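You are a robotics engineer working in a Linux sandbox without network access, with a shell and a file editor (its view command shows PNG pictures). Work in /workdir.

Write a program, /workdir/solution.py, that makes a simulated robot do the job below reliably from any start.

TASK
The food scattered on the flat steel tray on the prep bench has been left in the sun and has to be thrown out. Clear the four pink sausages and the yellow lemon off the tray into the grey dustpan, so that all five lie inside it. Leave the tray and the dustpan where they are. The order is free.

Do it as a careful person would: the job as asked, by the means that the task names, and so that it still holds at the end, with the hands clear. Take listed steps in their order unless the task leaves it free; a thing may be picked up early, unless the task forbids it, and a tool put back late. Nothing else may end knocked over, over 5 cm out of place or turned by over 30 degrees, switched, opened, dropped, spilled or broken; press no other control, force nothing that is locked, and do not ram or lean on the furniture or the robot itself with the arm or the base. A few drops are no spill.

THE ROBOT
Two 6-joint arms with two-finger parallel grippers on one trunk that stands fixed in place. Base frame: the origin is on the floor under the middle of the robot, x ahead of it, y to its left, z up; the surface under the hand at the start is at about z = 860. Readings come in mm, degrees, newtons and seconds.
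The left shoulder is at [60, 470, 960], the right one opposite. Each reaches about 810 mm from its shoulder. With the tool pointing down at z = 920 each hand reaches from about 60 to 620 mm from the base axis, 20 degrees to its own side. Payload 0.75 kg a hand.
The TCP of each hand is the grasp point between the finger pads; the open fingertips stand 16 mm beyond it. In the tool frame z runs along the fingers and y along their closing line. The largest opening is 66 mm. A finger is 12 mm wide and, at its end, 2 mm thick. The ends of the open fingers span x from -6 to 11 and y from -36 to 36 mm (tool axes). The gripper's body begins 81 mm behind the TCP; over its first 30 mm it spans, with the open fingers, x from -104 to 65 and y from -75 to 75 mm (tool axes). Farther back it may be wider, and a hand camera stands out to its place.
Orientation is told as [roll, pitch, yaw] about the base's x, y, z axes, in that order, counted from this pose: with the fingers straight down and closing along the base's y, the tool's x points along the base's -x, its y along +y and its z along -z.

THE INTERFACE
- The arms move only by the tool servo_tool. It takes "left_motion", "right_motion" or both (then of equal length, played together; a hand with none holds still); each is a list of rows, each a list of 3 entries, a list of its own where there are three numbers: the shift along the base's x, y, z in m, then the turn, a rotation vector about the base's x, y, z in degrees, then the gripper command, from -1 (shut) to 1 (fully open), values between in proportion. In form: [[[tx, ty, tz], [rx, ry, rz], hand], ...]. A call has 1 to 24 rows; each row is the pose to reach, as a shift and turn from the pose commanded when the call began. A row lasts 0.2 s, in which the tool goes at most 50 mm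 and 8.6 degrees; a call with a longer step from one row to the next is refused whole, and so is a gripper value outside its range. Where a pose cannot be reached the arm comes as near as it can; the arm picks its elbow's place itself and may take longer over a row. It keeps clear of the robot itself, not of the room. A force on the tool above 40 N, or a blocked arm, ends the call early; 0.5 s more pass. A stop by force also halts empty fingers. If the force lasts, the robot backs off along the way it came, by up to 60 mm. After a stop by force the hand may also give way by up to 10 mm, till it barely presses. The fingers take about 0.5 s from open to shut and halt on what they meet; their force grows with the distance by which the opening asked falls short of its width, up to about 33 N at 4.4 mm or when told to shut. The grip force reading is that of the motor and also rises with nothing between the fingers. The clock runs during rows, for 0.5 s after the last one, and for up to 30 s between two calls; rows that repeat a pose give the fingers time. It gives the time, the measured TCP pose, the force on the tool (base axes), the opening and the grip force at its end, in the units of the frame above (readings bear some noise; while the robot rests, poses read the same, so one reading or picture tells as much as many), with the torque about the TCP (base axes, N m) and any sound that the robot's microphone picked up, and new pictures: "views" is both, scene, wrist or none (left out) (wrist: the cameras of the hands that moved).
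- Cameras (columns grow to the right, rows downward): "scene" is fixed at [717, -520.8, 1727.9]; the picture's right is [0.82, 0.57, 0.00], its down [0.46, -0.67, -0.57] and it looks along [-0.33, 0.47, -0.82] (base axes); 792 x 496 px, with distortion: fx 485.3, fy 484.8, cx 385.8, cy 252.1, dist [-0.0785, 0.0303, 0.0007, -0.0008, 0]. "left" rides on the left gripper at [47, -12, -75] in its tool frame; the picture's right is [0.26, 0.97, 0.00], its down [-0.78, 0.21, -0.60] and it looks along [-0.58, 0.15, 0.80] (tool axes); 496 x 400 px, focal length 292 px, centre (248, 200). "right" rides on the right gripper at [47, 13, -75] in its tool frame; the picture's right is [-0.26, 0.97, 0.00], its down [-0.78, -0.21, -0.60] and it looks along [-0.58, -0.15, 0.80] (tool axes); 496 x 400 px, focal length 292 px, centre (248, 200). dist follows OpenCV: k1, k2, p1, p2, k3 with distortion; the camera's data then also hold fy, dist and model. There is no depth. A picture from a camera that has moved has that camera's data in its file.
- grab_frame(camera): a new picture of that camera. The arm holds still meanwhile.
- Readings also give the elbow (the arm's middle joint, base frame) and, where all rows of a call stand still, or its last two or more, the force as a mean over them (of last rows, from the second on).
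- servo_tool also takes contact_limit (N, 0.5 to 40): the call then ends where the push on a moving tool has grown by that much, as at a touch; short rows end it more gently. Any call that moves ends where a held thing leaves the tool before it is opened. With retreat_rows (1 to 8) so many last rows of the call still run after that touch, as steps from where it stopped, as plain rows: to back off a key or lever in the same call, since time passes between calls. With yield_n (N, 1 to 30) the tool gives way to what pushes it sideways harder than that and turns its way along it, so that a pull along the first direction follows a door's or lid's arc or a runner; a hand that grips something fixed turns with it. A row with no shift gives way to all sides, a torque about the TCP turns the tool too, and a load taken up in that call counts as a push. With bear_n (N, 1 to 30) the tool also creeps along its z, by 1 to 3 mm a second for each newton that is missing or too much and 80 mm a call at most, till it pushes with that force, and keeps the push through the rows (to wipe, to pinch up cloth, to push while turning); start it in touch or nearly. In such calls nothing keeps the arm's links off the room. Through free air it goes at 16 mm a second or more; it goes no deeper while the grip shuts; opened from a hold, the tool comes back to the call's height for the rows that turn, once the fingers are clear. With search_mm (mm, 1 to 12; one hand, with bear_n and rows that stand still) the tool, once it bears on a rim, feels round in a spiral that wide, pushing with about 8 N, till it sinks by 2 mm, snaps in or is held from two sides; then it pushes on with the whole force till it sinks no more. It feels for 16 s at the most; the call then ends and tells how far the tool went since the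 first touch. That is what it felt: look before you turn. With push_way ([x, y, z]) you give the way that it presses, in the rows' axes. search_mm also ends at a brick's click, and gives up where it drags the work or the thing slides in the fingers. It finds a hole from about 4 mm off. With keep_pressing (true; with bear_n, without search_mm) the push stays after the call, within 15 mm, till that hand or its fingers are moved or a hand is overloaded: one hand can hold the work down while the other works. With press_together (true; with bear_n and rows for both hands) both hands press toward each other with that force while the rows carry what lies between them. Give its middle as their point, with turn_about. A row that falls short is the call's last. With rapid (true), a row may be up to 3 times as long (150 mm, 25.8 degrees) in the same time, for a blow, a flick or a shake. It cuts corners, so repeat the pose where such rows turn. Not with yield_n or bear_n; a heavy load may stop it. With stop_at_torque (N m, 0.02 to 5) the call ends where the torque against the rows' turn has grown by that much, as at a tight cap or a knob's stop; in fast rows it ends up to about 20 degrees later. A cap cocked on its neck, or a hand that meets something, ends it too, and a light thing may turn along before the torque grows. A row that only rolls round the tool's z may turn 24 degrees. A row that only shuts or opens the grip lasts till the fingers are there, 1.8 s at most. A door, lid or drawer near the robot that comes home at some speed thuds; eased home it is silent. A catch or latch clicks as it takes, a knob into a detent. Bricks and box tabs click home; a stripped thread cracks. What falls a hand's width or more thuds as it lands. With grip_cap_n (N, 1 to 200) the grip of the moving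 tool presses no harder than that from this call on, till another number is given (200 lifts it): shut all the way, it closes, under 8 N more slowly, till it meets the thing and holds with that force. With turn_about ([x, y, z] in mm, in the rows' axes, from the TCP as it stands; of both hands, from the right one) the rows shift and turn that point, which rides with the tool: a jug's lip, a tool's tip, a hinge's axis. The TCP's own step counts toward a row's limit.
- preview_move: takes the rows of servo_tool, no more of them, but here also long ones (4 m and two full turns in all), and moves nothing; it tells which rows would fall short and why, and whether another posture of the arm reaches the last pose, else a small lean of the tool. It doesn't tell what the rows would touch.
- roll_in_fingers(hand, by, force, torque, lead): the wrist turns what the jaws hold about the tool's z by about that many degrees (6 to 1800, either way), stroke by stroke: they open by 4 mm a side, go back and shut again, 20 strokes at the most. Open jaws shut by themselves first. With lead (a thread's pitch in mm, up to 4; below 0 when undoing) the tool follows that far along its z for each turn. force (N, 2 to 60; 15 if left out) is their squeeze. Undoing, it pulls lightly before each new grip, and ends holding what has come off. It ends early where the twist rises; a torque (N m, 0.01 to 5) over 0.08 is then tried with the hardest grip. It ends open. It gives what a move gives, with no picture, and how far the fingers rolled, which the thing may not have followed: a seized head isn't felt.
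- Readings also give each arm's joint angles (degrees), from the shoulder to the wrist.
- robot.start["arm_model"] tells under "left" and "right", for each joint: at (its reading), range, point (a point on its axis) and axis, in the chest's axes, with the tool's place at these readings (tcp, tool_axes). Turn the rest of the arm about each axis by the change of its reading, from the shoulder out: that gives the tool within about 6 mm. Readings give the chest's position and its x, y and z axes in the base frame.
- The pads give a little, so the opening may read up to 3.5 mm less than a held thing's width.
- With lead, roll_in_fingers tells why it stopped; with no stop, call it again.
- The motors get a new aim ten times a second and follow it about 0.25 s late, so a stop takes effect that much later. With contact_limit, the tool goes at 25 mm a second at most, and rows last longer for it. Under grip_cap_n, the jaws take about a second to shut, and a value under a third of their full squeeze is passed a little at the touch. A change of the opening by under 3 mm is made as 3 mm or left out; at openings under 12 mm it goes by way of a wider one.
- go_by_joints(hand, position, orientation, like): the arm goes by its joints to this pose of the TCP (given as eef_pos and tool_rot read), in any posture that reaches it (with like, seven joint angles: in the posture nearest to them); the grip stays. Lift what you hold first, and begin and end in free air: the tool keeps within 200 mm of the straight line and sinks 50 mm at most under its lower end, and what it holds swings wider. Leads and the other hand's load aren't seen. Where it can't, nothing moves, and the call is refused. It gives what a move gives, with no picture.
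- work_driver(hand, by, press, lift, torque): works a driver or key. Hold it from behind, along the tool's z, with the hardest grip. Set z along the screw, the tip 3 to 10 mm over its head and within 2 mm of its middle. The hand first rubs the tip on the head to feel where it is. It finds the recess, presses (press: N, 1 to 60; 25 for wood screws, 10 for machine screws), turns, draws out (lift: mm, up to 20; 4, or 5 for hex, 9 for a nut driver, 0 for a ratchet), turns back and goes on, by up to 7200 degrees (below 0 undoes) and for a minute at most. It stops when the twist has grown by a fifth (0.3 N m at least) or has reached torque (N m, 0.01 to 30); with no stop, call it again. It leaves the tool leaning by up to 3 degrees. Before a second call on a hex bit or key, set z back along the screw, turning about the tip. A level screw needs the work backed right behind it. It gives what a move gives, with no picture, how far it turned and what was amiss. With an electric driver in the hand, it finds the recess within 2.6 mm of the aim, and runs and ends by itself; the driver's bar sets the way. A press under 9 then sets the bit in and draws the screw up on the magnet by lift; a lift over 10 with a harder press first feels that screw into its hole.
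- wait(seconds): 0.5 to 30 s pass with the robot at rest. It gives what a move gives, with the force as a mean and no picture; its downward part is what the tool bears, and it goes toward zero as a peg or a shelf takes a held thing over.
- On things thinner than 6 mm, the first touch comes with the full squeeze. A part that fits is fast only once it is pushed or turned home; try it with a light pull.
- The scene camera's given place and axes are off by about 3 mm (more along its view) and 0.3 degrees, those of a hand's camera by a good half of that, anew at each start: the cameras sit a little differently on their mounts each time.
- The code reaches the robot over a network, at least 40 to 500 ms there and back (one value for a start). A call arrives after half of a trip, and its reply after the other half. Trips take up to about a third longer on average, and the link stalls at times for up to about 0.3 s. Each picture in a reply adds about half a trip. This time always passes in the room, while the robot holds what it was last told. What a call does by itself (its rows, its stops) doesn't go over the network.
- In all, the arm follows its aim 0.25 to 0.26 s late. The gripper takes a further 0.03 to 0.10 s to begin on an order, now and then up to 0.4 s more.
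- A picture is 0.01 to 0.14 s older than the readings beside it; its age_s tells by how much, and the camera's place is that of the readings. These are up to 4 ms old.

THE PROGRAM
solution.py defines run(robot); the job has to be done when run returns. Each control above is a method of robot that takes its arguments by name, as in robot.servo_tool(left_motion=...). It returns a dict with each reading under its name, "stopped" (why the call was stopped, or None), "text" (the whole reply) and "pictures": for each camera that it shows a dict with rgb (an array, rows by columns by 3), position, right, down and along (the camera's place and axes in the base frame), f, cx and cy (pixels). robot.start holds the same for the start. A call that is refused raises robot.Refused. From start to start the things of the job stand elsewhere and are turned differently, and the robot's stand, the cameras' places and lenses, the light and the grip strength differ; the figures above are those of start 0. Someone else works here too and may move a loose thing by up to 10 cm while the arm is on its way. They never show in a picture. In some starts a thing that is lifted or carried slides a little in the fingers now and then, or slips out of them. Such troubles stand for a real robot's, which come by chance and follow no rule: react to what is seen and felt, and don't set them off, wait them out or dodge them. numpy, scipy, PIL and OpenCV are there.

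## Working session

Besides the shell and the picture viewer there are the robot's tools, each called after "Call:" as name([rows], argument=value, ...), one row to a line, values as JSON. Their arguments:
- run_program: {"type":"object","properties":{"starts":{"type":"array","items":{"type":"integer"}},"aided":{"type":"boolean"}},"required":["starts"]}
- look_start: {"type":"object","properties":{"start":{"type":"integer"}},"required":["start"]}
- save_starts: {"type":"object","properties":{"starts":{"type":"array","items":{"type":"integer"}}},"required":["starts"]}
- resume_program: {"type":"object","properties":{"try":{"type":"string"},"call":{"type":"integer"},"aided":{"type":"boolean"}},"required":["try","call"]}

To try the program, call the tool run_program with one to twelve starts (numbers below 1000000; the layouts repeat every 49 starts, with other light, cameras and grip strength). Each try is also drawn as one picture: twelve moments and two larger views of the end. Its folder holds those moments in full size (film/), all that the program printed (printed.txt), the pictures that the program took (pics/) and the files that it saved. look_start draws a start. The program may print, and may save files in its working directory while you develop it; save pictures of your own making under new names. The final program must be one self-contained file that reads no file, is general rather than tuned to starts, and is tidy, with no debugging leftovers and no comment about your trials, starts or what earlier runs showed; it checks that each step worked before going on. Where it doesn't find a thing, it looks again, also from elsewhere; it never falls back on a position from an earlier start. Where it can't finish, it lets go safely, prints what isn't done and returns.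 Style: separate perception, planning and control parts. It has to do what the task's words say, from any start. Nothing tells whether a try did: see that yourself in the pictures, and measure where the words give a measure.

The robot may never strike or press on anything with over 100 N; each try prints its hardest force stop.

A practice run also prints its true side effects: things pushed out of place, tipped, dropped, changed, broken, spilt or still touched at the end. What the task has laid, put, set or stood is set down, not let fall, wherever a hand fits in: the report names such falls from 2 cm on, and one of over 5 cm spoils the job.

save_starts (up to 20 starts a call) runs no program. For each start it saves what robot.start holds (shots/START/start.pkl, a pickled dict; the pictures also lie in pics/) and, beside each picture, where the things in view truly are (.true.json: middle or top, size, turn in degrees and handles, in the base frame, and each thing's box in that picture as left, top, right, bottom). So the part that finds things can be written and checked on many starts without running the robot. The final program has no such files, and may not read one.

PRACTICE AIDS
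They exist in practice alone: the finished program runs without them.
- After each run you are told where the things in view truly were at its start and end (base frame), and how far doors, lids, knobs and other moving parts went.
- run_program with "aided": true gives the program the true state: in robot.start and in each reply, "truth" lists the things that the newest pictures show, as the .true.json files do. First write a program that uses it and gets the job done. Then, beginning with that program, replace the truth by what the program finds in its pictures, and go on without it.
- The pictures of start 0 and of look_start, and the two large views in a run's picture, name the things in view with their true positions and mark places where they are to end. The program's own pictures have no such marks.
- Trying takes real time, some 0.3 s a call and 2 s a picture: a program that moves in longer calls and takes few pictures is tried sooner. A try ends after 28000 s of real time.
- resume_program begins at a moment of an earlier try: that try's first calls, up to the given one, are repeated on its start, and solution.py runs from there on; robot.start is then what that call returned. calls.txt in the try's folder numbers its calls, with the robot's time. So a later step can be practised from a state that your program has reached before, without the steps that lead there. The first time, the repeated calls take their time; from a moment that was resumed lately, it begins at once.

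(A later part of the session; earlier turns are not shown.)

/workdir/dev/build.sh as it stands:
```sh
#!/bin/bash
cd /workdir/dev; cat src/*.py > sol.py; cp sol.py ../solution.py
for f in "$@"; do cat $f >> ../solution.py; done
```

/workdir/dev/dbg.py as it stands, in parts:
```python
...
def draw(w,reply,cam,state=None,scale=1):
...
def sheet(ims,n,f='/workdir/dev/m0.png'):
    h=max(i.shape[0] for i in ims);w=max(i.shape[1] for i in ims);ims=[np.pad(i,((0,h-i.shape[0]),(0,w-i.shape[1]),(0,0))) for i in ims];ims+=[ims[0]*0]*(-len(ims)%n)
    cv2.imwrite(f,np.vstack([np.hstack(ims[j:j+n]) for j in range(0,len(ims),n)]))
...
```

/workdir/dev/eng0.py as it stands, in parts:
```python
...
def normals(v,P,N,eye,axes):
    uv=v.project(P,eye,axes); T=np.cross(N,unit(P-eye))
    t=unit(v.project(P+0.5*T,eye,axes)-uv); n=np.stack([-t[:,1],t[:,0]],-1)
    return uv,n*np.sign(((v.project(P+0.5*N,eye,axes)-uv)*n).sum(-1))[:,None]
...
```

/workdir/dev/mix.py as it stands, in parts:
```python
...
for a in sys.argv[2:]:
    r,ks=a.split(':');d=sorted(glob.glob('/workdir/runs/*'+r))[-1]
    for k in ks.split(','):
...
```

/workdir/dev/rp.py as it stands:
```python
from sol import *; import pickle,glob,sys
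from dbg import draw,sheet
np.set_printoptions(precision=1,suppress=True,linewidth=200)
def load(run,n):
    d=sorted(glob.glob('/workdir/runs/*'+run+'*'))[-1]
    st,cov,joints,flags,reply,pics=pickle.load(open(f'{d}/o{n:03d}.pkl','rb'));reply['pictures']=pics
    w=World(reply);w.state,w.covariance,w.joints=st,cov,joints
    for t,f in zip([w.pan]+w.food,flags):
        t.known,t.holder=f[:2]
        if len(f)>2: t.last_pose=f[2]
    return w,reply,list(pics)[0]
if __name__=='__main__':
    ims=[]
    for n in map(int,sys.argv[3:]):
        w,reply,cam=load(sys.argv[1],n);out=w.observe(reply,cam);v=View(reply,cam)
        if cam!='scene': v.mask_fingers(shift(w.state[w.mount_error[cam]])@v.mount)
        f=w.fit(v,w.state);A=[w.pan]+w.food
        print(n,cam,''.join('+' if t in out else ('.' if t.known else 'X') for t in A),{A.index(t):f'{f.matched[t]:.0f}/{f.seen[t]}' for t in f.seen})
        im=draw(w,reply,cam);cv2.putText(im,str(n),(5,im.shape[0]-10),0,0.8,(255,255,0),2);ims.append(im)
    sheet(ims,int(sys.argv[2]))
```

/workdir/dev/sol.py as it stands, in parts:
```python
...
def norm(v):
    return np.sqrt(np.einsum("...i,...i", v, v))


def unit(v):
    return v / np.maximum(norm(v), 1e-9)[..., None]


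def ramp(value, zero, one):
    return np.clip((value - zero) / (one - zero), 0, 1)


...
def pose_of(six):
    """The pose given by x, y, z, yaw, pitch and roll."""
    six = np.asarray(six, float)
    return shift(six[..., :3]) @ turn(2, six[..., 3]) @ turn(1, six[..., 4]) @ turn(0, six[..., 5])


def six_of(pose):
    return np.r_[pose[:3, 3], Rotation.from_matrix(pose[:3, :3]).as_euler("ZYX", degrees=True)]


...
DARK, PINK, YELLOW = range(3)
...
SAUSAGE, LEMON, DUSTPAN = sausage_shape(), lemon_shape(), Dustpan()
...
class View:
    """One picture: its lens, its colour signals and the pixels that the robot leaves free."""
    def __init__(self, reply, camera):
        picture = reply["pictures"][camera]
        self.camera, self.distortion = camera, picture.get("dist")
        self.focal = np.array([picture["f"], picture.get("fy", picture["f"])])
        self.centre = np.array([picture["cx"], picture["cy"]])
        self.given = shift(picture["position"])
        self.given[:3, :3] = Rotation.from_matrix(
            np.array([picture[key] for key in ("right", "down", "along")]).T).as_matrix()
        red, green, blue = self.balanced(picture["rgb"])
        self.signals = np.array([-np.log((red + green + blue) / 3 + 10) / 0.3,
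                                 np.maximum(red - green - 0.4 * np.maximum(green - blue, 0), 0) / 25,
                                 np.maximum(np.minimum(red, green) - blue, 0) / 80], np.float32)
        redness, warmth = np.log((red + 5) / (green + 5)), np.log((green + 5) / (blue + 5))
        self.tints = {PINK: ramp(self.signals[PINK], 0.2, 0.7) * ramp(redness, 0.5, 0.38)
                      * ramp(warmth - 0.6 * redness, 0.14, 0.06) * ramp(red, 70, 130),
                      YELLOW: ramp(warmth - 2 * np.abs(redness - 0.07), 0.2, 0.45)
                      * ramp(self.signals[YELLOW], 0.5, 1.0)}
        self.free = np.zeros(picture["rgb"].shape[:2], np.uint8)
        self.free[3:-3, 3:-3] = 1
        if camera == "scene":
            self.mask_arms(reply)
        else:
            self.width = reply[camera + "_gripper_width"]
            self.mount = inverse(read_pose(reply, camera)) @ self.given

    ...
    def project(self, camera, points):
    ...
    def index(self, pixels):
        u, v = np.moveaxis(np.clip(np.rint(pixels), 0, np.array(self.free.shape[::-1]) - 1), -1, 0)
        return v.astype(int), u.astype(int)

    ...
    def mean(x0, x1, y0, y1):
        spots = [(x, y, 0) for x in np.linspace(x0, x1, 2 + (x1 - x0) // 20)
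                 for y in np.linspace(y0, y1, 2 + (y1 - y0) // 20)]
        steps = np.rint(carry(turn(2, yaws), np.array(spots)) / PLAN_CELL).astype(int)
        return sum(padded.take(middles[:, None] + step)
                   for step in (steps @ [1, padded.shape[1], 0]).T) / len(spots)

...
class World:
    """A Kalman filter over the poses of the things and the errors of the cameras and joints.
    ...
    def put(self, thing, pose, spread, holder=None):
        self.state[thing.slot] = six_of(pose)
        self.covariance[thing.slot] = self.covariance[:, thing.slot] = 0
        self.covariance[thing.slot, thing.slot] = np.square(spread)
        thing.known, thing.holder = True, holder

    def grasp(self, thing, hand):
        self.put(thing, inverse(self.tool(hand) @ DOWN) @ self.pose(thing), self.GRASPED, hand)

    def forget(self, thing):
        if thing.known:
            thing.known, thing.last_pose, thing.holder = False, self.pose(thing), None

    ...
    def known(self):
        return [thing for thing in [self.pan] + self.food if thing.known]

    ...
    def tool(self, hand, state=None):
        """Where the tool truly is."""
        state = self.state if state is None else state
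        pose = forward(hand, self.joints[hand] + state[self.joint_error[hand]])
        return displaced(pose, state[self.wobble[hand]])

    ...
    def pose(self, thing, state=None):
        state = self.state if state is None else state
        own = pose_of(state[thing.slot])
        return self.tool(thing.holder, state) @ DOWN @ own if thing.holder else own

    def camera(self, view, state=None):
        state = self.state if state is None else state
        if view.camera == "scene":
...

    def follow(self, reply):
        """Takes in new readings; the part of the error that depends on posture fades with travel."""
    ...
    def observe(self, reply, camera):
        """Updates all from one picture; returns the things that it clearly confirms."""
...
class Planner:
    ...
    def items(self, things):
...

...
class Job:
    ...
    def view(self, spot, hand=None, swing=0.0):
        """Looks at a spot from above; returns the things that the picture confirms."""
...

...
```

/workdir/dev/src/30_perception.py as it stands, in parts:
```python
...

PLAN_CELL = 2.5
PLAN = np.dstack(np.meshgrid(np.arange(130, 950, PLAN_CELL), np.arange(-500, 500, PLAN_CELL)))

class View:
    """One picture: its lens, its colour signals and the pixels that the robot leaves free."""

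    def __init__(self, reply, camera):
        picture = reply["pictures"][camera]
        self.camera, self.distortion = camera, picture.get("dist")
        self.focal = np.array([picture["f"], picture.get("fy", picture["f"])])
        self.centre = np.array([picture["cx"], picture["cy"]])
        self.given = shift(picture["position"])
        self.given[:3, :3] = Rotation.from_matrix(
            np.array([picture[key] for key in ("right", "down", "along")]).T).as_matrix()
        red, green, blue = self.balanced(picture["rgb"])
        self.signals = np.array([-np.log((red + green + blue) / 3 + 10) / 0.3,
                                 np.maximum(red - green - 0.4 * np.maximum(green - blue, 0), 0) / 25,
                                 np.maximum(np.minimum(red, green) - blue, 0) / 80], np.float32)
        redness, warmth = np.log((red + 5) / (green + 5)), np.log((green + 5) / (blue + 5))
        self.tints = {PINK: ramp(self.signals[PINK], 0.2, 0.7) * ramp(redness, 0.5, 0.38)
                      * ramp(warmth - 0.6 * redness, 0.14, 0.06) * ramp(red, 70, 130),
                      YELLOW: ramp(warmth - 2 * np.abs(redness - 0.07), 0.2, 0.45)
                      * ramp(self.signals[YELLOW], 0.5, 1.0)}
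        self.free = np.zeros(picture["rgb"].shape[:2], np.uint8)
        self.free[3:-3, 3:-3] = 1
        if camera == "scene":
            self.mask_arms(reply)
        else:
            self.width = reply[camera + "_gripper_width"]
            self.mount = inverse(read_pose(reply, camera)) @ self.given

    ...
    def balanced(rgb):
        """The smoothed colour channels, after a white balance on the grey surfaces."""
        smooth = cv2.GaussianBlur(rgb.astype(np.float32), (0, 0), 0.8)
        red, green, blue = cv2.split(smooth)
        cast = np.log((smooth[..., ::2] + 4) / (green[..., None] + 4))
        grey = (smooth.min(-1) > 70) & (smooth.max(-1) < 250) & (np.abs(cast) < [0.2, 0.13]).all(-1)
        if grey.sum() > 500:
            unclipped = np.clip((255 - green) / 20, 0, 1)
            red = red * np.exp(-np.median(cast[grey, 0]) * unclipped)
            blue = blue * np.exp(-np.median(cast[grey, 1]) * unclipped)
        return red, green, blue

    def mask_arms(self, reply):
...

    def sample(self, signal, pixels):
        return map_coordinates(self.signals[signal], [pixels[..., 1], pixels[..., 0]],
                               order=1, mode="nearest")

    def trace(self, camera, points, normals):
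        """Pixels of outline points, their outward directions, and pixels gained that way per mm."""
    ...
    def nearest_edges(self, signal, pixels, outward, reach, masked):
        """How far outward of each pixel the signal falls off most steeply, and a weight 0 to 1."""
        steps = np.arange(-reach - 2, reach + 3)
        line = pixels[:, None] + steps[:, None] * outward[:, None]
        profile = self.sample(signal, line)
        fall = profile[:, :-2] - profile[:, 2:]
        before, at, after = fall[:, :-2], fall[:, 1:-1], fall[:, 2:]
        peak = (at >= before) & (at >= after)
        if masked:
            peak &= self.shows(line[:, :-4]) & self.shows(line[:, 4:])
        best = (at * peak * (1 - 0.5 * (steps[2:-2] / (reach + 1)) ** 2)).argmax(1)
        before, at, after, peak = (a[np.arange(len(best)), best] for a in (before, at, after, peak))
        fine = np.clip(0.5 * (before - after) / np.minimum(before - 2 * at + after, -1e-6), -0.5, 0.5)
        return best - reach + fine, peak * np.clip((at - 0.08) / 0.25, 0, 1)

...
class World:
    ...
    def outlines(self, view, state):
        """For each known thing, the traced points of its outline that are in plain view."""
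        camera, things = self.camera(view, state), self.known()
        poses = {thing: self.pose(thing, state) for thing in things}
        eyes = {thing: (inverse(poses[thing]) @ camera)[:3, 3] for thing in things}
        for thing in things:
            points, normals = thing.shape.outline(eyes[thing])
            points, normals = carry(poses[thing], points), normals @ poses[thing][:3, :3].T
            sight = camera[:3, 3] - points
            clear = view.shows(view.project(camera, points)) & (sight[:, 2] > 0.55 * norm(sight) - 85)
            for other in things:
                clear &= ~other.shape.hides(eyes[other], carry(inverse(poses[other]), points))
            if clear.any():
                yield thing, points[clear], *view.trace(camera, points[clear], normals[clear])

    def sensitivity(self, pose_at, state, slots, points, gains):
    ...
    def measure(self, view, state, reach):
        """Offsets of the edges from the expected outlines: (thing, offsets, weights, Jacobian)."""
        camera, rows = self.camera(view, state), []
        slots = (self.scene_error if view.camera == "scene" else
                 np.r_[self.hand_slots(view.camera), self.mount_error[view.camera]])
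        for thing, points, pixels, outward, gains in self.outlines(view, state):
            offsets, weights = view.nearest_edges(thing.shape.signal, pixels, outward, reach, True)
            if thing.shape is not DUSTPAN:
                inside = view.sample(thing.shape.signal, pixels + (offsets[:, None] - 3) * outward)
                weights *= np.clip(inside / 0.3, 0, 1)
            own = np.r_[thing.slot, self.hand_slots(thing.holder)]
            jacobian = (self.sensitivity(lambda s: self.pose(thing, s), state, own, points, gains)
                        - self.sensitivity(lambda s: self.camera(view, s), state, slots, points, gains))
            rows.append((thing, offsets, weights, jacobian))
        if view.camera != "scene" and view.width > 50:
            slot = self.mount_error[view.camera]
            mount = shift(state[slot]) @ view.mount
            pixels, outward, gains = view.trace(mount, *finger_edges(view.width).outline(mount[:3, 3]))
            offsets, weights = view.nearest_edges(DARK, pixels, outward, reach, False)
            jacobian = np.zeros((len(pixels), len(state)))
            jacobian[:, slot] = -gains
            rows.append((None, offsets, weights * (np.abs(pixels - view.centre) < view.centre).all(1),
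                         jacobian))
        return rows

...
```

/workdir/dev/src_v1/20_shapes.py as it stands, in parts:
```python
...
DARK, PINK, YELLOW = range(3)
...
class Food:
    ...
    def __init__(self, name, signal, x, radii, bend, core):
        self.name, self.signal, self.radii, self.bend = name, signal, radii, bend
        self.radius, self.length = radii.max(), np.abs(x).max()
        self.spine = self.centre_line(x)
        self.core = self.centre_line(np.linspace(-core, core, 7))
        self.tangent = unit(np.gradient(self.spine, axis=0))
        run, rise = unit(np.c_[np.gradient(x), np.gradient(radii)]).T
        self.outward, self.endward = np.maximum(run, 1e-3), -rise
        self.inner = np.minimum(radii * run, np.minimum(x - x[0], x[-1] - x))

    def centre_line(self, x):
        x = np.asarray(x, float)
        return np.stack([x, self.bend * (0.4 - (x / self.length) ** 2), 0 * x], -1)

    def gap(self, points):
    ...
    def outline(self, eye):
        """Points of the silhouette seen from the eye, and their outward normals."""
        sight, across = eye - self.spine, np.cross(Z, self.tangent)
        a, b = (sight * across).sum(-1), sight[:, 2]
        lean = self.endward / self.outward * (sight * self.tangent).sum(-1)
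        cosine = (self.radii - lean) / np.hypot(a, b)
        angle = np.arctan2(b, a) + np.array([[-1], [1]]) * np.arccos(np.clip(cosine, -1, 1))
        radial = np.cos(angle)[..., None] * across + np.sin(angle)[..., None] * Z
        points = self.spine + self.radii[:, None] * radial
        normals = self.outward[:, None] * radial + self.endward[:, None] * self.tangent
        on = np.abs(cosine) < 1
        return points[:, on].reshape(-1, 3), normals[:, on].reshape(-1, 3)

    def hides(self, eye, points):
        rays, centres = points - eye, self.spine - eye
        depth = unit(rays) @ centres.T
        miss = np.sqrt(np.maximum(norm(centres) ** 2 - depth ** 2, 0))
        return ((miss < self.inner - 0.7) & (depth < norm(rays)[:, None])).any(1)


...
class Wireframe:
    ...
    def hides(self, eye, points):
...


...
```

View /workdir/dev/m0.png

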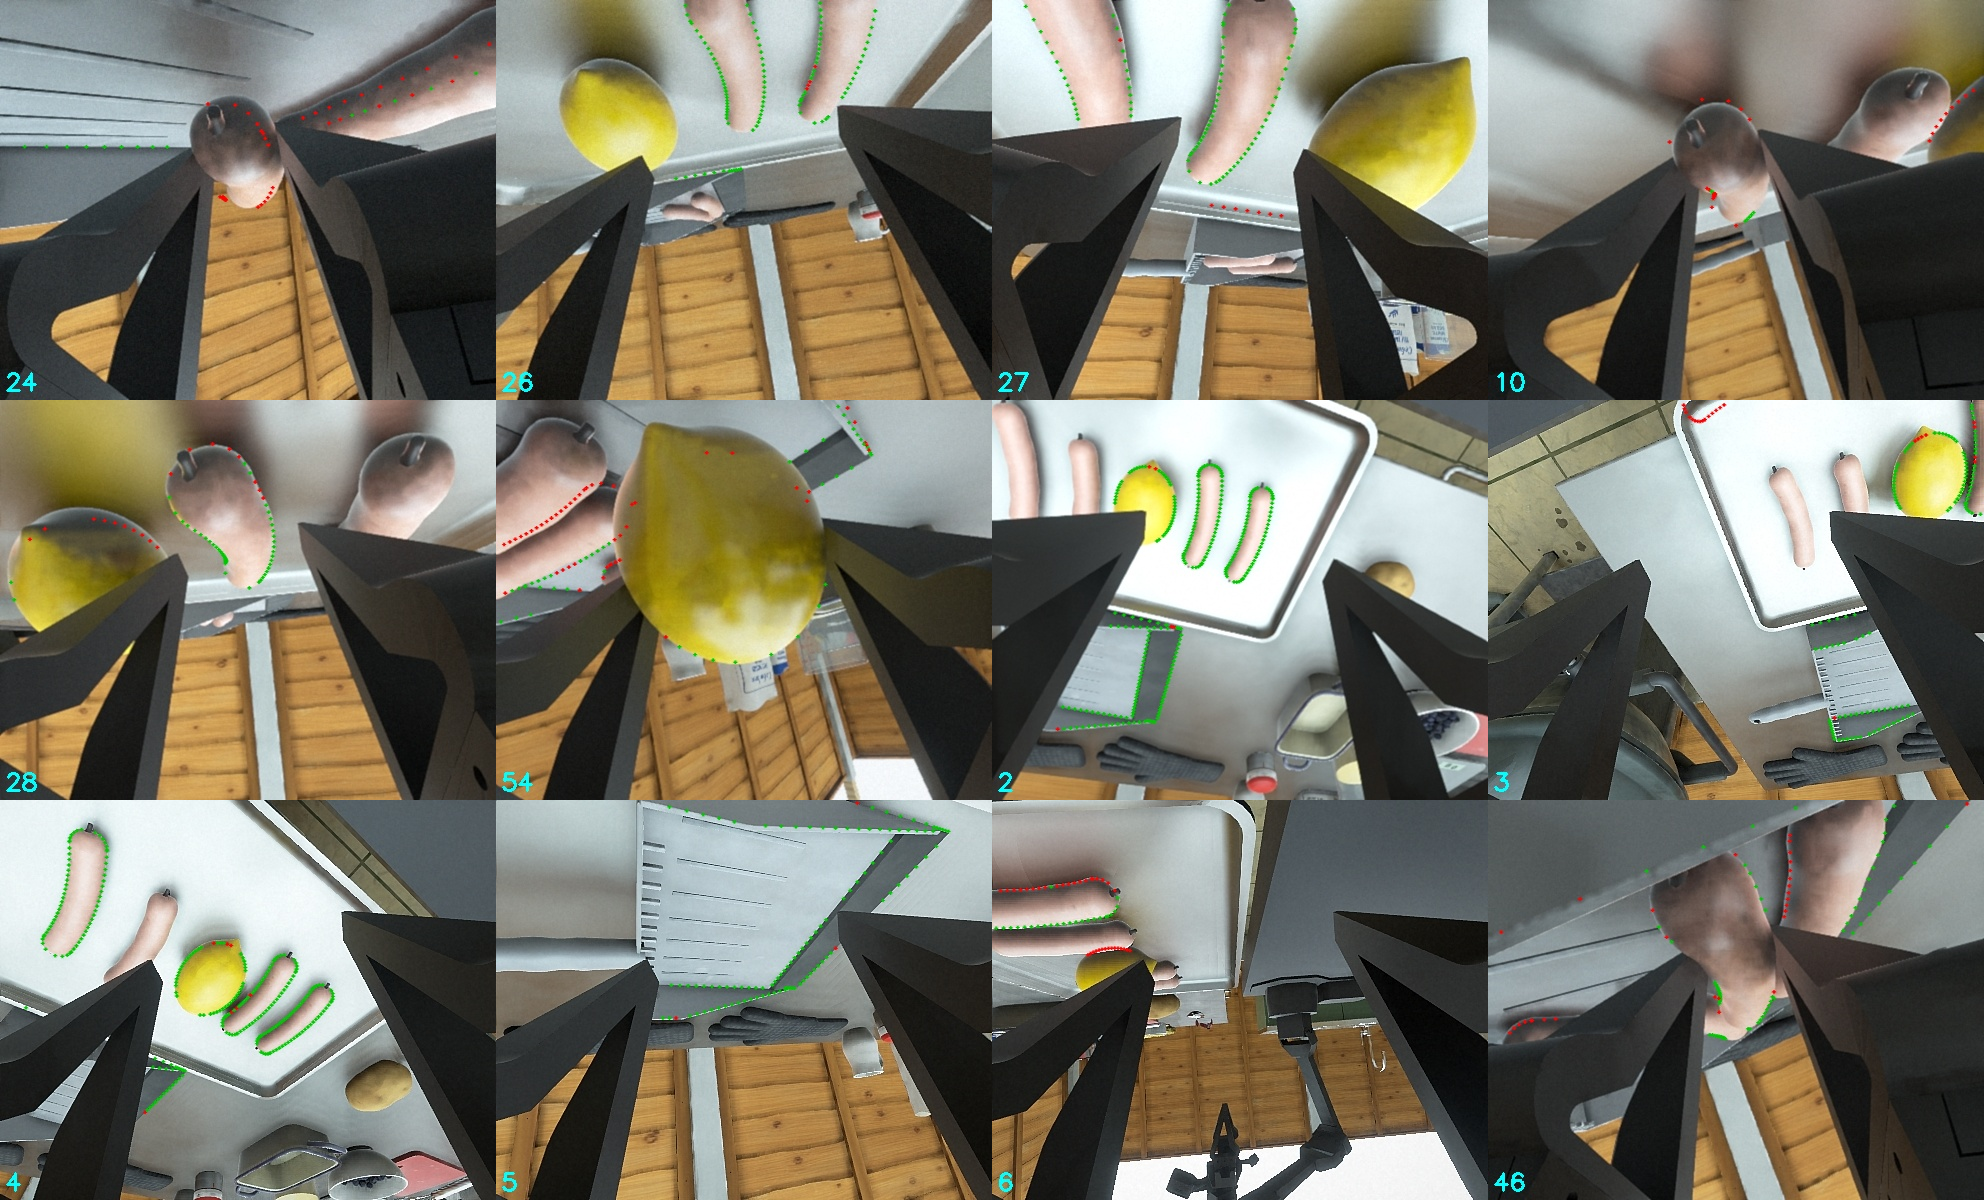

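```bash
cd /workdir/dev; cat > seq.py <<'E'
"""sequential replay of stored looks: python seq.py [-v] [-d n,n] run..."""
import os;os.environ['OMP_NUM_THREADS']='1'
from sol import *; import pickle,glob,sys,time
from dbg import draw,sheet
from multiprocessing import Pool
np.set_printoptions(precision=1,suppress=True,linewidth=200)
cv2.setNumThreads(1)
def err(w,t,tr):
    c=[x for x in tr or [] if x['name']==t.shape.name]
    if not c: return None
    P=w.pose(t);six=six_of(P);x=min(c,key=lambda x:norm(x['centre']-six[:3]))
    d=six[:3]-x['centre']-[0,0,-32*(t is w.pan)]
    if t.shape is LEMON: d=d-3*np.array([np.cos(np.radians(x.get('yaw',0))),np.sin(np.radians(x.get('yaw',0))),0])
    return np.r_[d,(six[3]-x.get('yaw',0)+90)%180-90]
def replay(a):
    run,verbose,show=a
    d=sorted(glob.glob('/workdir/runs/*'+run))[-1];out=[];w=None;held=None;ims=[];stats=dict(X=0,conf=0,held=[],rest=[],t=0);last={}
    for n,f in enumerate(sorted(glob.glob(d+'/o*.pkl')),1):
        st,cov,joints,flags,reply,pics=pickle.load(open(f,'rb'));reply['pictures']=pics;cam=list(pics)[0]
        if w is None: w=World(reply)
        A=[w.pan]+w.food;k=[i for i,f in enumerate(flags) if f[1]]
        if held and not k:
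            o=World(reply);o.state=st;i=oi;P=pose_of(st[([o.pan]+o.food)[i].slot])
            w.follow(reply);w.put(held,P,World.RELEASED);held=None
            if not flags[i][0]: w.forget(A[hi])
        w.follow(reply)
        if k and not held:
            oi=k[0];hand=flags[oi][1];c=[t for t in w.food if t.known and t.shape is A[oi].shape]
            if c: held=min(c,key=lambda t:norm(w.pose(t)[:3,3]-w.tool(hand)[:3,3]));hi=A.index(held);w.grasp(held,hand)
        was={t:w.pose(t) for t in w.known()};t0=time.time();conf=w.observe(reply,cam);stats['t']+=time.time()-t0
        E={t:err(w,t,reply.get('truth')) for t in w.known()}
        if E.get(w.pan) is not None: last=E[w.pan]
        s=''.join('+' if t in conf else ('.' if t.known else 'X') for t in A);notes=[]
        for t in was:
            if not t.known: notes.append(f'lost{A.index(t)}');stats['X']+=1
            elif not t.holder and norm((w.pose(t)-was[t])[:3,3])>12: notes.append(f'jump{A.index(t)} {norm((w.pose(t)-was[t])[:3,3]):.0f}')
        stats['conf']+=len(conf)
        for t,e in E.items():
            if e is not None and t is not w.pan and len(last):
                r=e-np.r_[last[:2],0,0]
                if norm(r[:3])<25 or t in conf or t.holder:
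                    (stats['held'] if t.holder else stats['rest']).append(r)
                    if verbose or (t in conf or t.holder) and (norm(r[:3])>7 or abs(r[3])>7): notes.append(f"{A.index(t)}{'h' if t.holder else ''}:{r[0]:.0f},{r[1]:.0f},{r[2]:.0f},{r[3]:.0f}")
        if verbose and held: notes.append(str(w.state[held.slot]))
        if verbose or notes: out.append(f'{n}{cam[0]} {s} '+' '.join(notes))
        if n in show:
            im=draw(w,reply,cam);cv2.putText(im,str(n),(5,im.shape[0]-10),0,0.8,(255,255,0),2);ims.append(cv2.resize(im,(496,int(im.shape[0]*496/im.shape[1]))))
    return run,out,stats,ims
if __name__=='__main__':
    args=sys.argv[1:];v='-v' in args;q='-q' in args;args=[a for a in args if a not in('-v','-q')];jobs=[]
    for a in args:
        r,_,s=a.partition(':');show=[int(x) for x in s.split(',')] if s else []
        jobs+=[(os.path.basename(d),v,show) for d in sorted(glob.glob('/workdir/runs/'+r+('*' if '_' not in r else '')))]
    H=[];R=[];I=[]
    with Pool(2) as p:
        for run,out,st,ims in p.imap(replay,jobs):
            print(run,'lost',st['X'],'conf',st['conf'],f"cpu {st['t']:.0f}",'' if q else ('\n' if v else ' | ').join(['']+out),flush=True);H+=st['held'];R+=st['rest'];I+=ims
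    for n,a in(('held',H),('rest',R)): a=np.array(a);print(n,len(a),'mean',a.mean(0),'std',a.std(0),'p95',np.percentile(np.abs(a),95,axis=0))
    if I: sheet(I,4)
E
./build.sh; time python seq.py 012 014
```

```text
012_start0 lost 5 conf 131 cpu 22  | 21l ...... 3h:8,2,20,7 | 22l +.+... 3h:28,-22,23,-19 | 23l +..... 3h:30,-24,23,-17 | 24l ..X... lost2 3h:33,-25,17,-17 | 25l +.++.. 3:33,-23,1,-13 | 26l .X..++ lost1 4:8,1,0,-0 5:7,2,1,-0 | 27l .X..++ 4:8,1,1,-0 5:7,2,1,-0 | 30l .X...+ 5h:7,0,2,-2 | 31l .X..++ 4:8,1,1,-0 5h:8,1,1,-2 | 32l +X.+.+ 3:32,-21,1,-12 5h:8,-0,2,-2 | 33l +X...+ 5h:8,-2,1,-2 | 34l .X.... 5h:9,-0,6,3 | 35l +X++.+ 3:30,-21,1,-12 | 36r +++.+. 1:2,2,0,-11 | 43r .+.++. 1:3,2,-1,-9 3:30,-21,1,-12 | 46r ++..+. 1:3,3,-1,-8 | 47l .+..+. 1:3,3,-1,-8 | 52l .+..+. 1:3,3,-1,-8 | 53l +.++.. 3:29,-20,1,-12 | 54l +..+.. 3:29,-20,1,-11 | 57r .+.... 1:1,3,-0,-8 | 58r .+.... 1:1,3,-0,-8 | 61r ...... 1h:1,2,-1,-8 | 62r +..... 1h:1,2,-1,-7 | 63r +.+.X. lost4 1h:2,-0,-1,-8 | 64r +..XX. lost3 1h:2,1,-2,-7 | 65r ..XXX. lost2 | 66r ++++X+ jump1 15
012_start14 lost 5 conf 124 cpu 19  | 1s ++++++ 1:-18,7,-16,5 | 2l +++.++ jump1 21 | 16r ++..X. lost4 | 32r ..X..+ lost2 | 33r .++... 2:24,8,-9,0 5h:2,0,12,-5 | 34r +..++. 5h:-0,7,13,16 | 35r +...+. 5h:0,6,14,16 | 36r +...++ 5h:-1,4,8,3 | 38l ..+... jump2 14 2:11,6,-7,-3 | 39l ..+... 2:8,6,-5,-3 | 40l ..+... 2:6,5,-4,-2 | 41l ..+... 2:6,5,-4,-2 | 42l ..+... 2:5,5,-3,-2 | 45l +..+.. 2h:8,2,8,4 | 46l +..+.. 2h:8,2,8,3 | 47l +.+X.+ lost3 | 53l ...... 1h:-9,10,-1,-2 | 54l ...... 1h:-8,10,-1,-1 | 55l +.++XX lost4 lost5 1h:-7,-9,2,-5 | 56l ..++XX 1h:-7,-9,2,-5 | 57l ....XX 1h:-7,-9,3,-6
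012_start7 lost 2 conf 112 cpu 18  | 35r +..+++ jump3 18 3:13,-4,-9,5 | 41r .X.... lost1 2h:1,-1,9,-0 | 42r +X..++ 2h:5,-5,8,-12 | 45r +X++X+ lost4 3:-2,-12,-1,6 | 47l +.++++ jump3 15 3:10,-4,-7,1 | 57l ++++++ 1:-4,3,2,-7 | 58l ++++++ 1:-4,3,2,-7
012_start8 lost 1 conf 144 cpu 13  | 1s ++++++ 1:-4,-5,-5,-5 | 8r ..X.+. lost2
014_start1 lost 3 conf 115 cpu 16  | 10r ..X... lost2 | 11r ..++.. 2:13,-0,-1,-2 | 28r ....X+ lost4 | 54r +.X... lost2
014_start15 lost 2 conf 116 cpu 13  | 24r ..X... lost2 | 26r .X..++ lost1 | 52r ...... 1h:-0,2,-2,-7
014_start19 lost 0 conf 128 cpu 10  | 1s ++++++ 1:-17,-15,-17,-7 | 2l +++.++ jump1 27 | 17l ..+.+. jump4 59
014_start2 lost 1 conf 144 cpu 11  | 6r +.+X.. lost3 | 54r ++.+.+ 1h:-2,-0,3,-9 | 55r ++.+.+ 1h:-1,-0,2,-8 | 56r +++.++ 1h:-1,-0,1,-7 | 57r ++++++ 1:-2,0,2,-10 | 58r ++++++ 1:-2,0,2,-8
014_start22 lost 1 conf 133 cpu 13  | 2l ++.+.+ 1:1,2,0,-8 5:14,1,-0,-5 | 3r +++.++ 1:2,1,-0,-8 5:13,1,1,-5 | 4l ++++++ jump5 12 | 27l .X+.+. lost1 | 56l ++++++ jump1 12
014_start3 lost 1 conf 131 cpu 14  | 1s +++++X 2:-135,18,-0,89 3:-135,-11,-0,89 4:-145,19,-0,-89 | 2l +++..+ jump2 150 | 4r +++.++ jump4 157 | 6r ...X+. lost3 | 57r ++++++ jump1 13
held 255 mean [ 0.9 -0.3  0.7 -1. ] std [4.  3.3 3.4 3.3] p95 [6.8 4.6 5.5 7.1]
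rest 2563 mean [-0.3  0.3  0.3 -0.3] std [5.4 2.4 1.1 3.5] p95 [4.  3.7 1.6 4.7]
real	1m16.774s
user	2m27.086s
sys	0m1.525s
```

```bash
cd /workdir/dev; cat > t10.py <<'E'
from rp import *
ims=[]
for r in ('014_start3','014_start22'):
    w,reply,cam=load(r,1);v=View(reply,cam);c=v.project(v.given,np.array([[350,30,870.]]))[0].astype(int)
    sl=np.s_[c[1]-75:c[1]+75,c[0]-110:c[0]+110];rgb=reply['pictures'][cam]['rgb']
    for im in (rgb[...,::-1][sl],np.repeat(np.clip(v.signals[PINK][sl]*180,0,255)[...,None],3,2).astype('u1'),np.repeat(np.clip(v.tints[PINK][sl]*255,0,255)[...,None],3,2).astype('u1')):
        ims.append(cv2.resize(im,None,fx=2.7,fy=2.7,interpolation=cv2.INTER_CUBIC))
    for P in ([350,-90,876.],[350,150,876.],[215,-100,876.]):
        u=v.project(v.given,np.array([P]))[0].astype(int);print(r,rgb[u[1],u[0]-5:u[0]+6].tolist())
sheet(ims,3)
E
python t10.py
```

```text
014_start3 [[169, 177, 169], [163, 168, 161], [154, 154, 146], [226, 220, 209], [255, 251, 237], [255, 254, 240], [255, 255, 244], [255, 255, 248], [255, 255, 250], [255, 255, 247], [255, 253, 241]]
014_start3 [[162, 169, 161], [161, 167, 160], [157, 160, 152], [154, 147, 136], [255, 236, 221], [246, 221, 202], [254, 234, 214], [255, 249, 231], [255, 253, 241], [255, 255, 247], [255, 255, 251]]
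014_start3 [[142, 130, 113], [146, 134, 117], [148, 136, 120], [146, 134, 118], [145, 134, 118], [146, 134, 118], [148, 137, 120], [147, 136, 119], [147, 135, 119], [146, 135, 118], [147, 135, 118]]
014_start22 [[161, 131, 118], [164, 134, 122], [169, 140, 128], [173, 144, 131], [177, 147, 135], [184, 154, 141], [188, 157, 144], [192, 162, 150], [196, 165, 153], [199, 167, 156], [205, 175, 163]]
014_start22 [[118, 97, 87], [119, 95, 87], [128, 102, 93], [138, 112, 102], [146, 118, 108], [150, 120, 111], [157, 128, 120], [163, 134, 127], [162, 136, 127], [168, 140, 130], [172, 144, 131]]
014_start22 [[130, 126, 109], [126, 118, 97], [134, 127, 104], [140, 129, 107], [128, 116, 93], [125, 114, 87], [126, 118, 90], [128, 120, 94], [122, 114, 90], [117, 111, 90], [123, 121, 103]]
```

View /workdir/dev/m0.png

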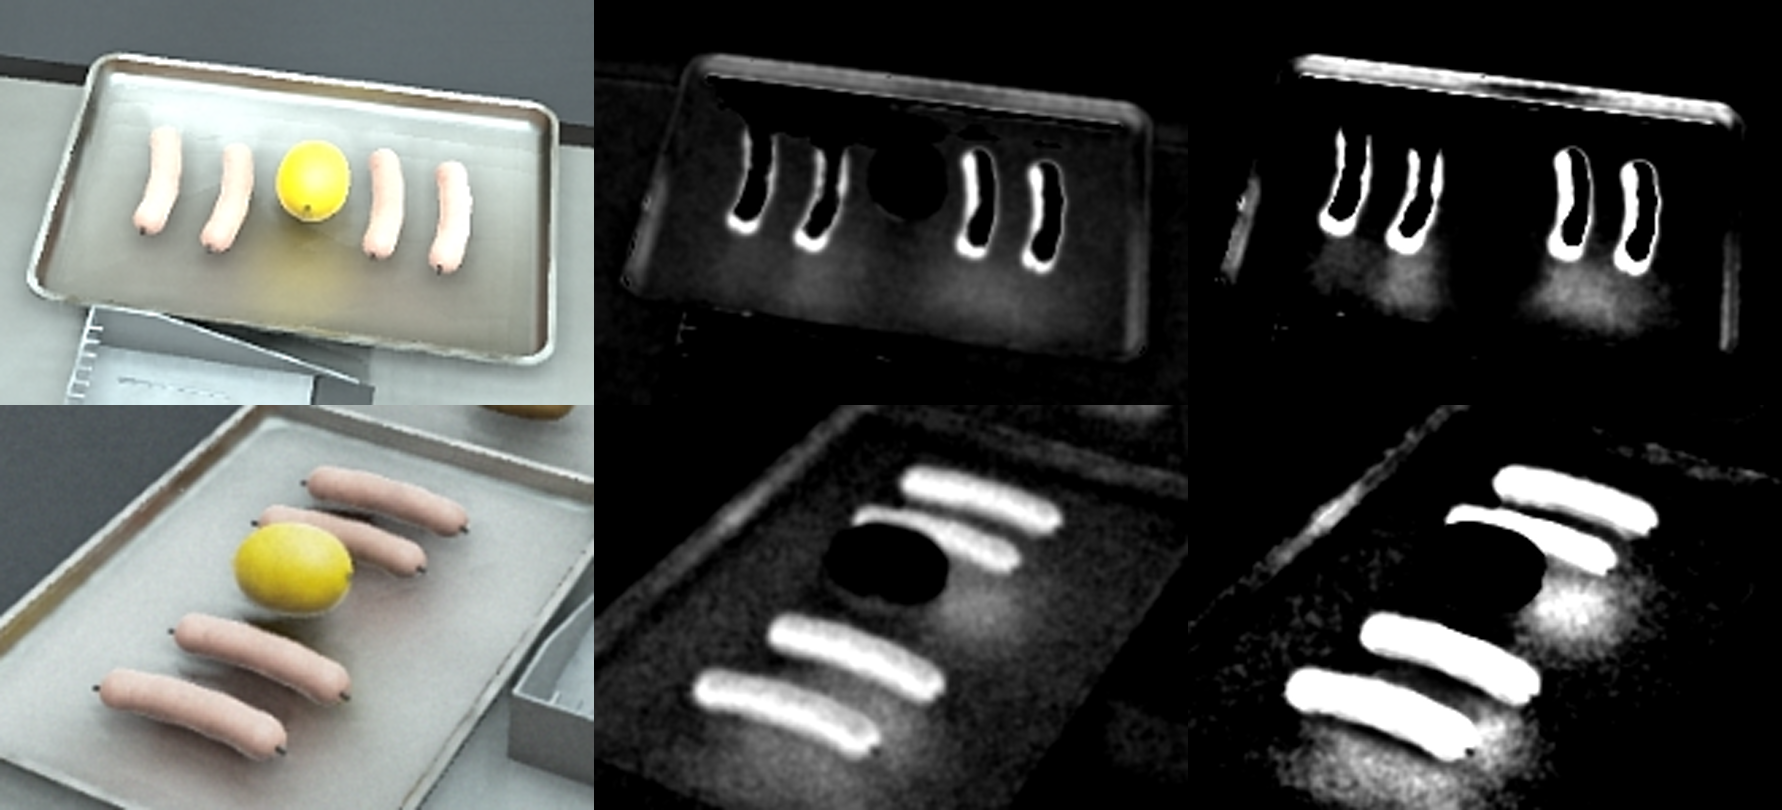

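```bash
cd /workdir/dev; rm -rf src_v2; cp -r src src_v2; python - <<'E'
import re
p='src/20_shapes.py';s=open(p).read()
a=s.index('        self.tangent = unit(np.gradient(self.spine');b=s.index('    def centre_line')
s=s[:a]+'''        tangent = unit(np.gradient(self.spine, axis=0))
        run, rise = unit(np.c_[np.gradient(x), np.gradient(radii)]).T
        self.inner = np.minimum(radii * run, np.minimum(x - x[0], x[-1] - x))
        angles = np.radians(np.arange(0, 361, 10))[:, None, None]
        radial = np.cos(angles) * np.cross(Z, tangent) + np.sin(angles) * Z
        self.mesh = np.dstack([self.spine + radii[:, None] * radial,
                               run[:, None] * radial - rise[:, None] * tangent])

'''+s[b:]
a=s.index('        sight, across = eye - self.spine');b=s.index('    def hides(self, eye, points):\n        rays, centres')
s=s[:a]+'''        facing, found = ((eye - self.mesh[..., :3]) * self.mesh[..., 3:]).sum(-1), []
        for one, two in ((np.s_[:-1], np.s_[1:]), (np.s_[:, :-1], np.s_[:, 1:])):
            turns = facing[one] * facing[two] < 0
            part = (facing[one][turns] / (facing[one] - facing[two])[turns])[:, None]
            found.append(self.mesh[one][turns] * (1 - part) + self.mesh[two][turns] * part)
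        return np.hsplit(np.vstack(found), 2)

'''+s[b:]
s=s.replace("self.name, self.signal, self.radii, self.bend = name, signal, radii, bend","self.name, self.signal, self.bend = name, signal, bend")
open(p,'w').write(s)

p='src/30_perception.py';s=open(p).read()
a=s.index('        red, green, blue = self.balanced');b=s.index('        self.free = np.zeros(picture')
s=s[:a]+'''        self.grain = 2.0 if camera == "scene" else 5.0
        red, green, blue = colours = self.balanced(picture["rgb"])
        pink = np.maximum(red - green - 0.4 * np.maximum(green - blue, 0), 0) / (0.1 * red + 7)
        closed = cv2.morphologyEx(pink, cv2.MORPH_CLOSE, np.ones((11, 11)))
        pink = np.where(picture["rgb"][..., 0] > 250, closed, pink)
        yellow = np.maximum(np.minimum(red, green) - blue, 0) / (0.3 * green + 25)
        self.signals = np.array([-np.log(colours.mean(0) + 10) / 0.3, pink, yellow], np.float32)
        self.shades = np.log(colours + 30)
        redness, warmth = np.log((red + 5) / (green + 5)), np.log((green + 5) / (blue + 5))
        self.tints = {PINK: ramp(pink, 0.2, 0.7) * ramp(redness, 0.5, 0.38)
                      * ramp(warmth - 0.6 * redness, 0.14, 0.06) * ramp(red, 70, 130),
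                      YELLOW: ramp(warmth - 2 * np.abs(redness - 0.07), 0.2, 0.45)
                      * ramp(yellow, 0.5, 1.0)}
'''+s[b:]
s=s.replace("        return red, green, blue\n","        return np.array([red, green, blue], np.float32)\n")
s=s.replace('''    def sample(self, signal, pixels):
        return map_coordinates(self.signals[signal], [pixels[..., 1], pixels[..., 0]],
                               order=1, mode="nearest")

''','')
s=s.replace('''class View:''','''def sample(image, pixels):
    return map_coordinates(image, [pixels[..., 1], pixels[..., 0]], order=1, mode="nearest")


class View:''')
s=s.replace('''        profile = self.sample(signal, line)
        fall = profile[:, :-2] - profile[:, 2:]
''','''        profile = sample(self.signals[signal], line)
        fall = profile[:, :-2] - profile[:, 2:]
        if signal != DARK and self.camera != "scene":
            shades = np.stack([sample(shade, line) for shade in self.shades], -1)
            contrast = np.maximum(norm(shades[:, :-2] - shades[:, 2:]) - 0.05, 0)
            fall = np.maximum(fall, -0.05) + GEN * contrast / (contrast + 0.25)
''')
s=s.replace('''            if clear.any():
                yield thing, points[clear], *view.trace(camera, points[clear], normals[clear])
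''','''            cells = view.project(camera, points[clear]) // view.grain @ [1, 1000]
            kept = np.flatnonzero(clear)[np.unique(cells, return_index=True)[1]]
            if len(kept):
                yield thing, points[kept], *view.trace(camera, points[kept], normals[kept])
''')
s=s.replace('''                inside = view.sample(thing.shape.signal, pixels + (offsets[:, None] - 3) * outward)
                weights *= np.clip(inside / 0.3, 0, 1)
''','''                depths = np.outer(norm(gains) * thing.shape.radius, [0.35, 0.7]) - offsets[:, None]
                inside = pixels[:, None] - depths[..., None] * outward[:, None]
                weights *= ramp(sample(view.signals[thing.shape.signal], inside).max(1), 0.1, 0.4)
''')
s=s.replace("PLAN_CELL = 2.5","GEN = float(__import__('os').environ.get('GEN', 0.6))\nPLAN_CELL = 2.5")
open(p,'w').write(s)
E
./build.sh; time python seq.py 012 014
```

```text
012_start0 lost 1 conf 168 cpu 14  | 1s ++++++ 1:2,3,0,11 | 2l ++.+++ 1:2,3,0,11 | 3r ++++++ 1:2,3,0,10 | 4r ++++++ 1:2,2,0,8 | 6l .+.++. 1:1,2,1,8 | 21l .+.... 4h:10,4,19,5 | 22l +..+.. 4h:31,-22,23,-21 | 23l +..+.. 4h:32,-23,21,-19 | 24l ...+.. 4h:35,-25,16,-18 | 25l +..++. 4:34,-24,1,-14 | 26l .++..+ jump1 13 1:9,2,-0,-10 2:9,1,1,-0 5:8,1,1,-0 | 27l .++..+ 1:9,2,-1,-9 2:8,1,1,-0 5:8,1,1,-0 | 28l .++..+ 1:8,2,-1,-9 2:8,1,1,-0 5:8,1,1,-0 | 29l .X...+ lost1 5:8,1,1,-0 | 30l .X+..+ 2:8,1,1,-0 5h:10,0,1,-3 | 31l .++..+ 1:8,1,-1,-14 2:8,1,1,-0 5h:11,1,1,-1 | 32l +...++ 4:33,-23,1,-13 5h:10,0,1,-1 | 33l +....+ 5h:9,-1,0,-1 | 34l ...... 5h:10,0,4,4 | 36r ++++.. 1:4,2,-1,-12 | 37r .++... 1:4,2,-1,-11 | 38r .++... 1:4,2,-1,-12 | 42r .++... 1:4,2,-1,-11 | 43r .++.+. 1:4,2,-1,-10 4:30,-23,1,-13 | 44r +++... 1:4,3,-1,-10 | 45r .++... 1:4,3,-1,-10 | 46r +++... 1:4,3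,-1,-9 | 47l .++... 1:4,3,-1,-9 | 52l .++... 1:4,3,-1,-9 | 53l +.++++ 4:30,-22,1,-13 | 54l +.+++. 4:30,-22,1,-12 | 56l +.++++ jump4 32 | 57r .+.... 1:2,3,-1,-9 | 58r .+.... 1:2,3,-1,-9 | 59r .+.... 1:2,3,-1,-9 | 60r .+.... 1:2,3,-1,-9 | 61r .+.... 1h:2,2,-1,-9 | 62r ++.... 1h:2,2,-1,-9 | 63r +++++. 1h:1,-2,-1,-9 | 64r +++++. 1h:-0,-1,-1,-8 | 65r .+..+. 1h:-0,-1,-1,-7 | 66r ++++++ jump1 15 4:-13,10,0,13
012_start14 lost 1 conf 155 cpu 13  | 1s ++++++ 1:0,2,-1,7 | 16r ++..+X lost5 | 33r .++... 4h:4,2,14,-4 | 34r +..+.+ 4h:-0,10,13,15 | 35r +..+.+ 4h:0,9,14,15 | 36r ....++ 4h:-1,6,9,4 | 44l ..+... 2h:-1,1,7,-1 | 45l +.++.. 2h:-1,2,7,4 | 49l .+.... jump1 16
012_start7 lost 0 conf 148 cpu 11  | 1s ++++++ 1:1,4,-0,15 | 3r ++.+++ 1:1,3,0,14 | 11r .+.++. 1:2,2,0,13 | 26r .+..++ 1:-2,-0,-0,-12 | 27r .+..+. 1:-2,-0,-1,-11 | 31r .+..+. 1:-2,-0,-1,-11 | 36r .+...+ 1:-2,-0,-1,-10 | 41r .+.... 1:-2,0,-1,-10 5h:2,-1,10,-1 | 42r +..++. 5h:6,-5,9,-11 | 43r +..+.+ 5h:3,-6,6,-7 | 46l ++..++ 1:-2,0,-1,-9 | 48l .+.... 1:-2,-0,-1,-9 | 49l .+.... 1:-2,-0,-1,-9 | 50l .+.... 1:-2,-0,-1,-8 | 51l .+.... 1:-2,-0,-1,-9 | 52l .+.... 1h:-2,1,-1,-8 | 53l .+.... 1h:-2,0,-2,-8
012_start8 lost 0 conf 160 cpu 10  | 1s ++++++ 1:-3,-3,-0,-13 | 2l .+.+++ 1:-3,-3,-0,-12 | 3r +++++. 1:-2,-2,0,-11 | 4r ++++++ 1:-2,-1,0,-10 | 6r ++++.. 1:-2,-1,1,-10 | 16r ++.++. 1:-2,-1,1,-9 | 17r .+..++ 1:-1,-0,1,-9 | 18r .+..++ 1:-1,0,1,-8 | 27r .+.++. 1:-1,0,1,-8 | 28r .+.++. 1:-1,0,1,-8 | 32r .+.++. 1:-1,-0,1,-9 | 37r .+..+. 1:-1,-0,1,-9 | 38r .+..+. 1:-2,-0,1,-8 | 39r .+..+. 1:-2,-0,1,-8 | 42r .+..+. 1:-2,-0,1,-8 | 47r ++.... 1:-1,-0,1,-7 | 48r ++.... 1:-1,-0,1,-7 | 49r .+.... 1:-1,-0,1,-7 | 50r .+.... 1:-1,-0,1,-7
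014_start1 lost 0 conf 150 cpu 10 
014_start15 lost 0 conf 149 cpu 10  | 26r .+++.. 1:-1,4,0,-13 | 31r .+++.. 1:-2,4,0,-11 | 36r +++.+. 1:-1,4,-0,-11 | 37r .++... 1:-1,4,-0,-10 | 38r .++... 1:-1,4,-0,-10 | 42r .++... 1:-1,4,-0,-9 | 47r ++.... 1:-1,4,-0,-8 | 48r ++.... 1:-1,4,-0,-8 | 49r .+.... 1:-1,4,-0,-8 | 50r .+.... 1:-1,4,-0,-8 | 51r .+.... 1h:-0,3,-1,-8 | 52r .+.... 1h:0,3,-1,-8
014_start19 lost 0 conf 151 cpu 13  | 1s ++++XX 1:-4,-1,0,-15 | 2l +++.++ 1:-2,1,1,-13 | 3r ++.+.+ 1:-2,1,1,-13 | 4r ++++++ 1:-2,1,1,-11 | 6r .+.+.+ 1:-2,1,2,-11 | 16l .++.+. 1:-1,2,1,-10 | 17l .++.+. jump4 63 1:-1,2,1,-10 | 18l .++.+. 1:-1,2,1,-10 | 23l .++.+. 1:-1,3,1,-10 | 28r .++..+ 1:-1,6,1,-10 | 33r .+...+ 1:-1,6,1,-10 | 38r .++... 1:-1,5,1,-9 | 43r .++... 1:-1,5,1,-9 | 48r .+.... 1:-1,5,1,-9 | 49r .+.... 1:-1,5,1,-8 | 50r .+.... 1:-1,5,1,-8 | 51r .+.... 1:-0,5,1,-8 | 52r .+.... 1h:-5,5,-1,-8
014_start2 lost 1 conf 160 cpu 12  | 6r .++..X lost5 | 54r ++..++ 1h:-2,0,2,-7 | 57r ++++++ 1:-2,0,2,-10 | 58r ++++++ 1:-2,0,2,-7
014_start22 lost 0 conf 157 cpu 10  | 1s ++++++ 1:-8,14,-10,2 | 2l +++..+ jump1 16 | 56l ++++++ jump1 13
014_start3 lost 1 conf 160 cpu 14  | 1s +++++X 3:-137,7,-0,-89 4:-135,-9,-0,89 | 2l ++++.+ jump3 146 | 6r ....++ jump4 134 4:-29,-1,-0,2 | 7r ++++++ 4:-26,0,-0,6 | 8r .+..++ 4:-25,0,-0,7 | 10r ....X+ lost4 | 57r ++++++ jump1 13
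held 255 mean [ 1.3  0.   0.5 -1.1] std [4.1 3.1 3.3 3.5] p95 [5.5 4.2 5.9 8. ]
rest 2644 mean [-0.3  0.3  0.6 -0.5] std [4.4 2.1 0.8 4. ] p95 [2.5 3.4 1.8 9.7]
real	1m1.215s
user	1m55.521s
sys	0m1.195s
```

```bash
cd /workdir/dev; cat > t11.py <<'E'
from rp import *
ims=[]
for r,n in (('012_start7',1),('014_start19',1),('012_start8',1),('014_start22',1),('012_start7',3),('014_start19',4),('014_start15',26),('012_start7',26),('014_start19',48),('012_start8',49)):
    w,reply,cam=load(r,n);w.observe(reply,cam);v=View(reply,cam);L=w.food[0]
    P=w.pose(L);c=v.project(w.camera(v),P[None,:3,3])[0].astype(int);R=int(v.focal[0]*55/norm(P[:3,3]-w.camera(v)[:3,3]))
    k=max(1,round(150/R));im=draw(w,reply,cam,scale=k);sg=cv2.resize(np.clip(v.signals[YELLOW]*120,0,255).astype('u1'),None,fx=k,fy=k)
    for i in (im,np.dstack([sg]*3)):
        i=np.pad(i,((R*k,R*k),(R*k,R*k),(0,0)));ims.append(cv2.resize(i[c[1]*k:(c[1]+2*R)*k,c[0]*k:(c[0]+2*R)*k],(240,240),interpolation=cv2.INTER_AREA))
    print(r,n,six_of(P))
sheet(ims,8)
E
python t11.py
```

```text
012_start7 1 [340.3  39.6 892.   14.9  -0.3  -0. ]
014_start19 1 [338.2 -64.8 892.  164.7   0.    0. ]
012_start8 1 [339.  -66.7 891.9 167.3   0.4   0. ]
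014_start22 1 [335.3  50.6 881.8   2.4 -13.4  -0. ]
012_start7 3 [ 335.9   36.8  892.3 -178.1    0.4    0. ]
014_start19 4 [339.6 -63.4 890.6 178.   14.8   0. ]
014_start15 26 [395.6 -13.7 891.4  -0.7  -0.3   0. ]
012_start7 26 [345.   22.7 891.4 171.6  -0.1  -0. ]
014_start19 48 [341.  -64.8 891.1 178.   13.7   0. ]
012_start8 49 [336.2 -65.6 891.8 179.6  12.8  -0.1]
```

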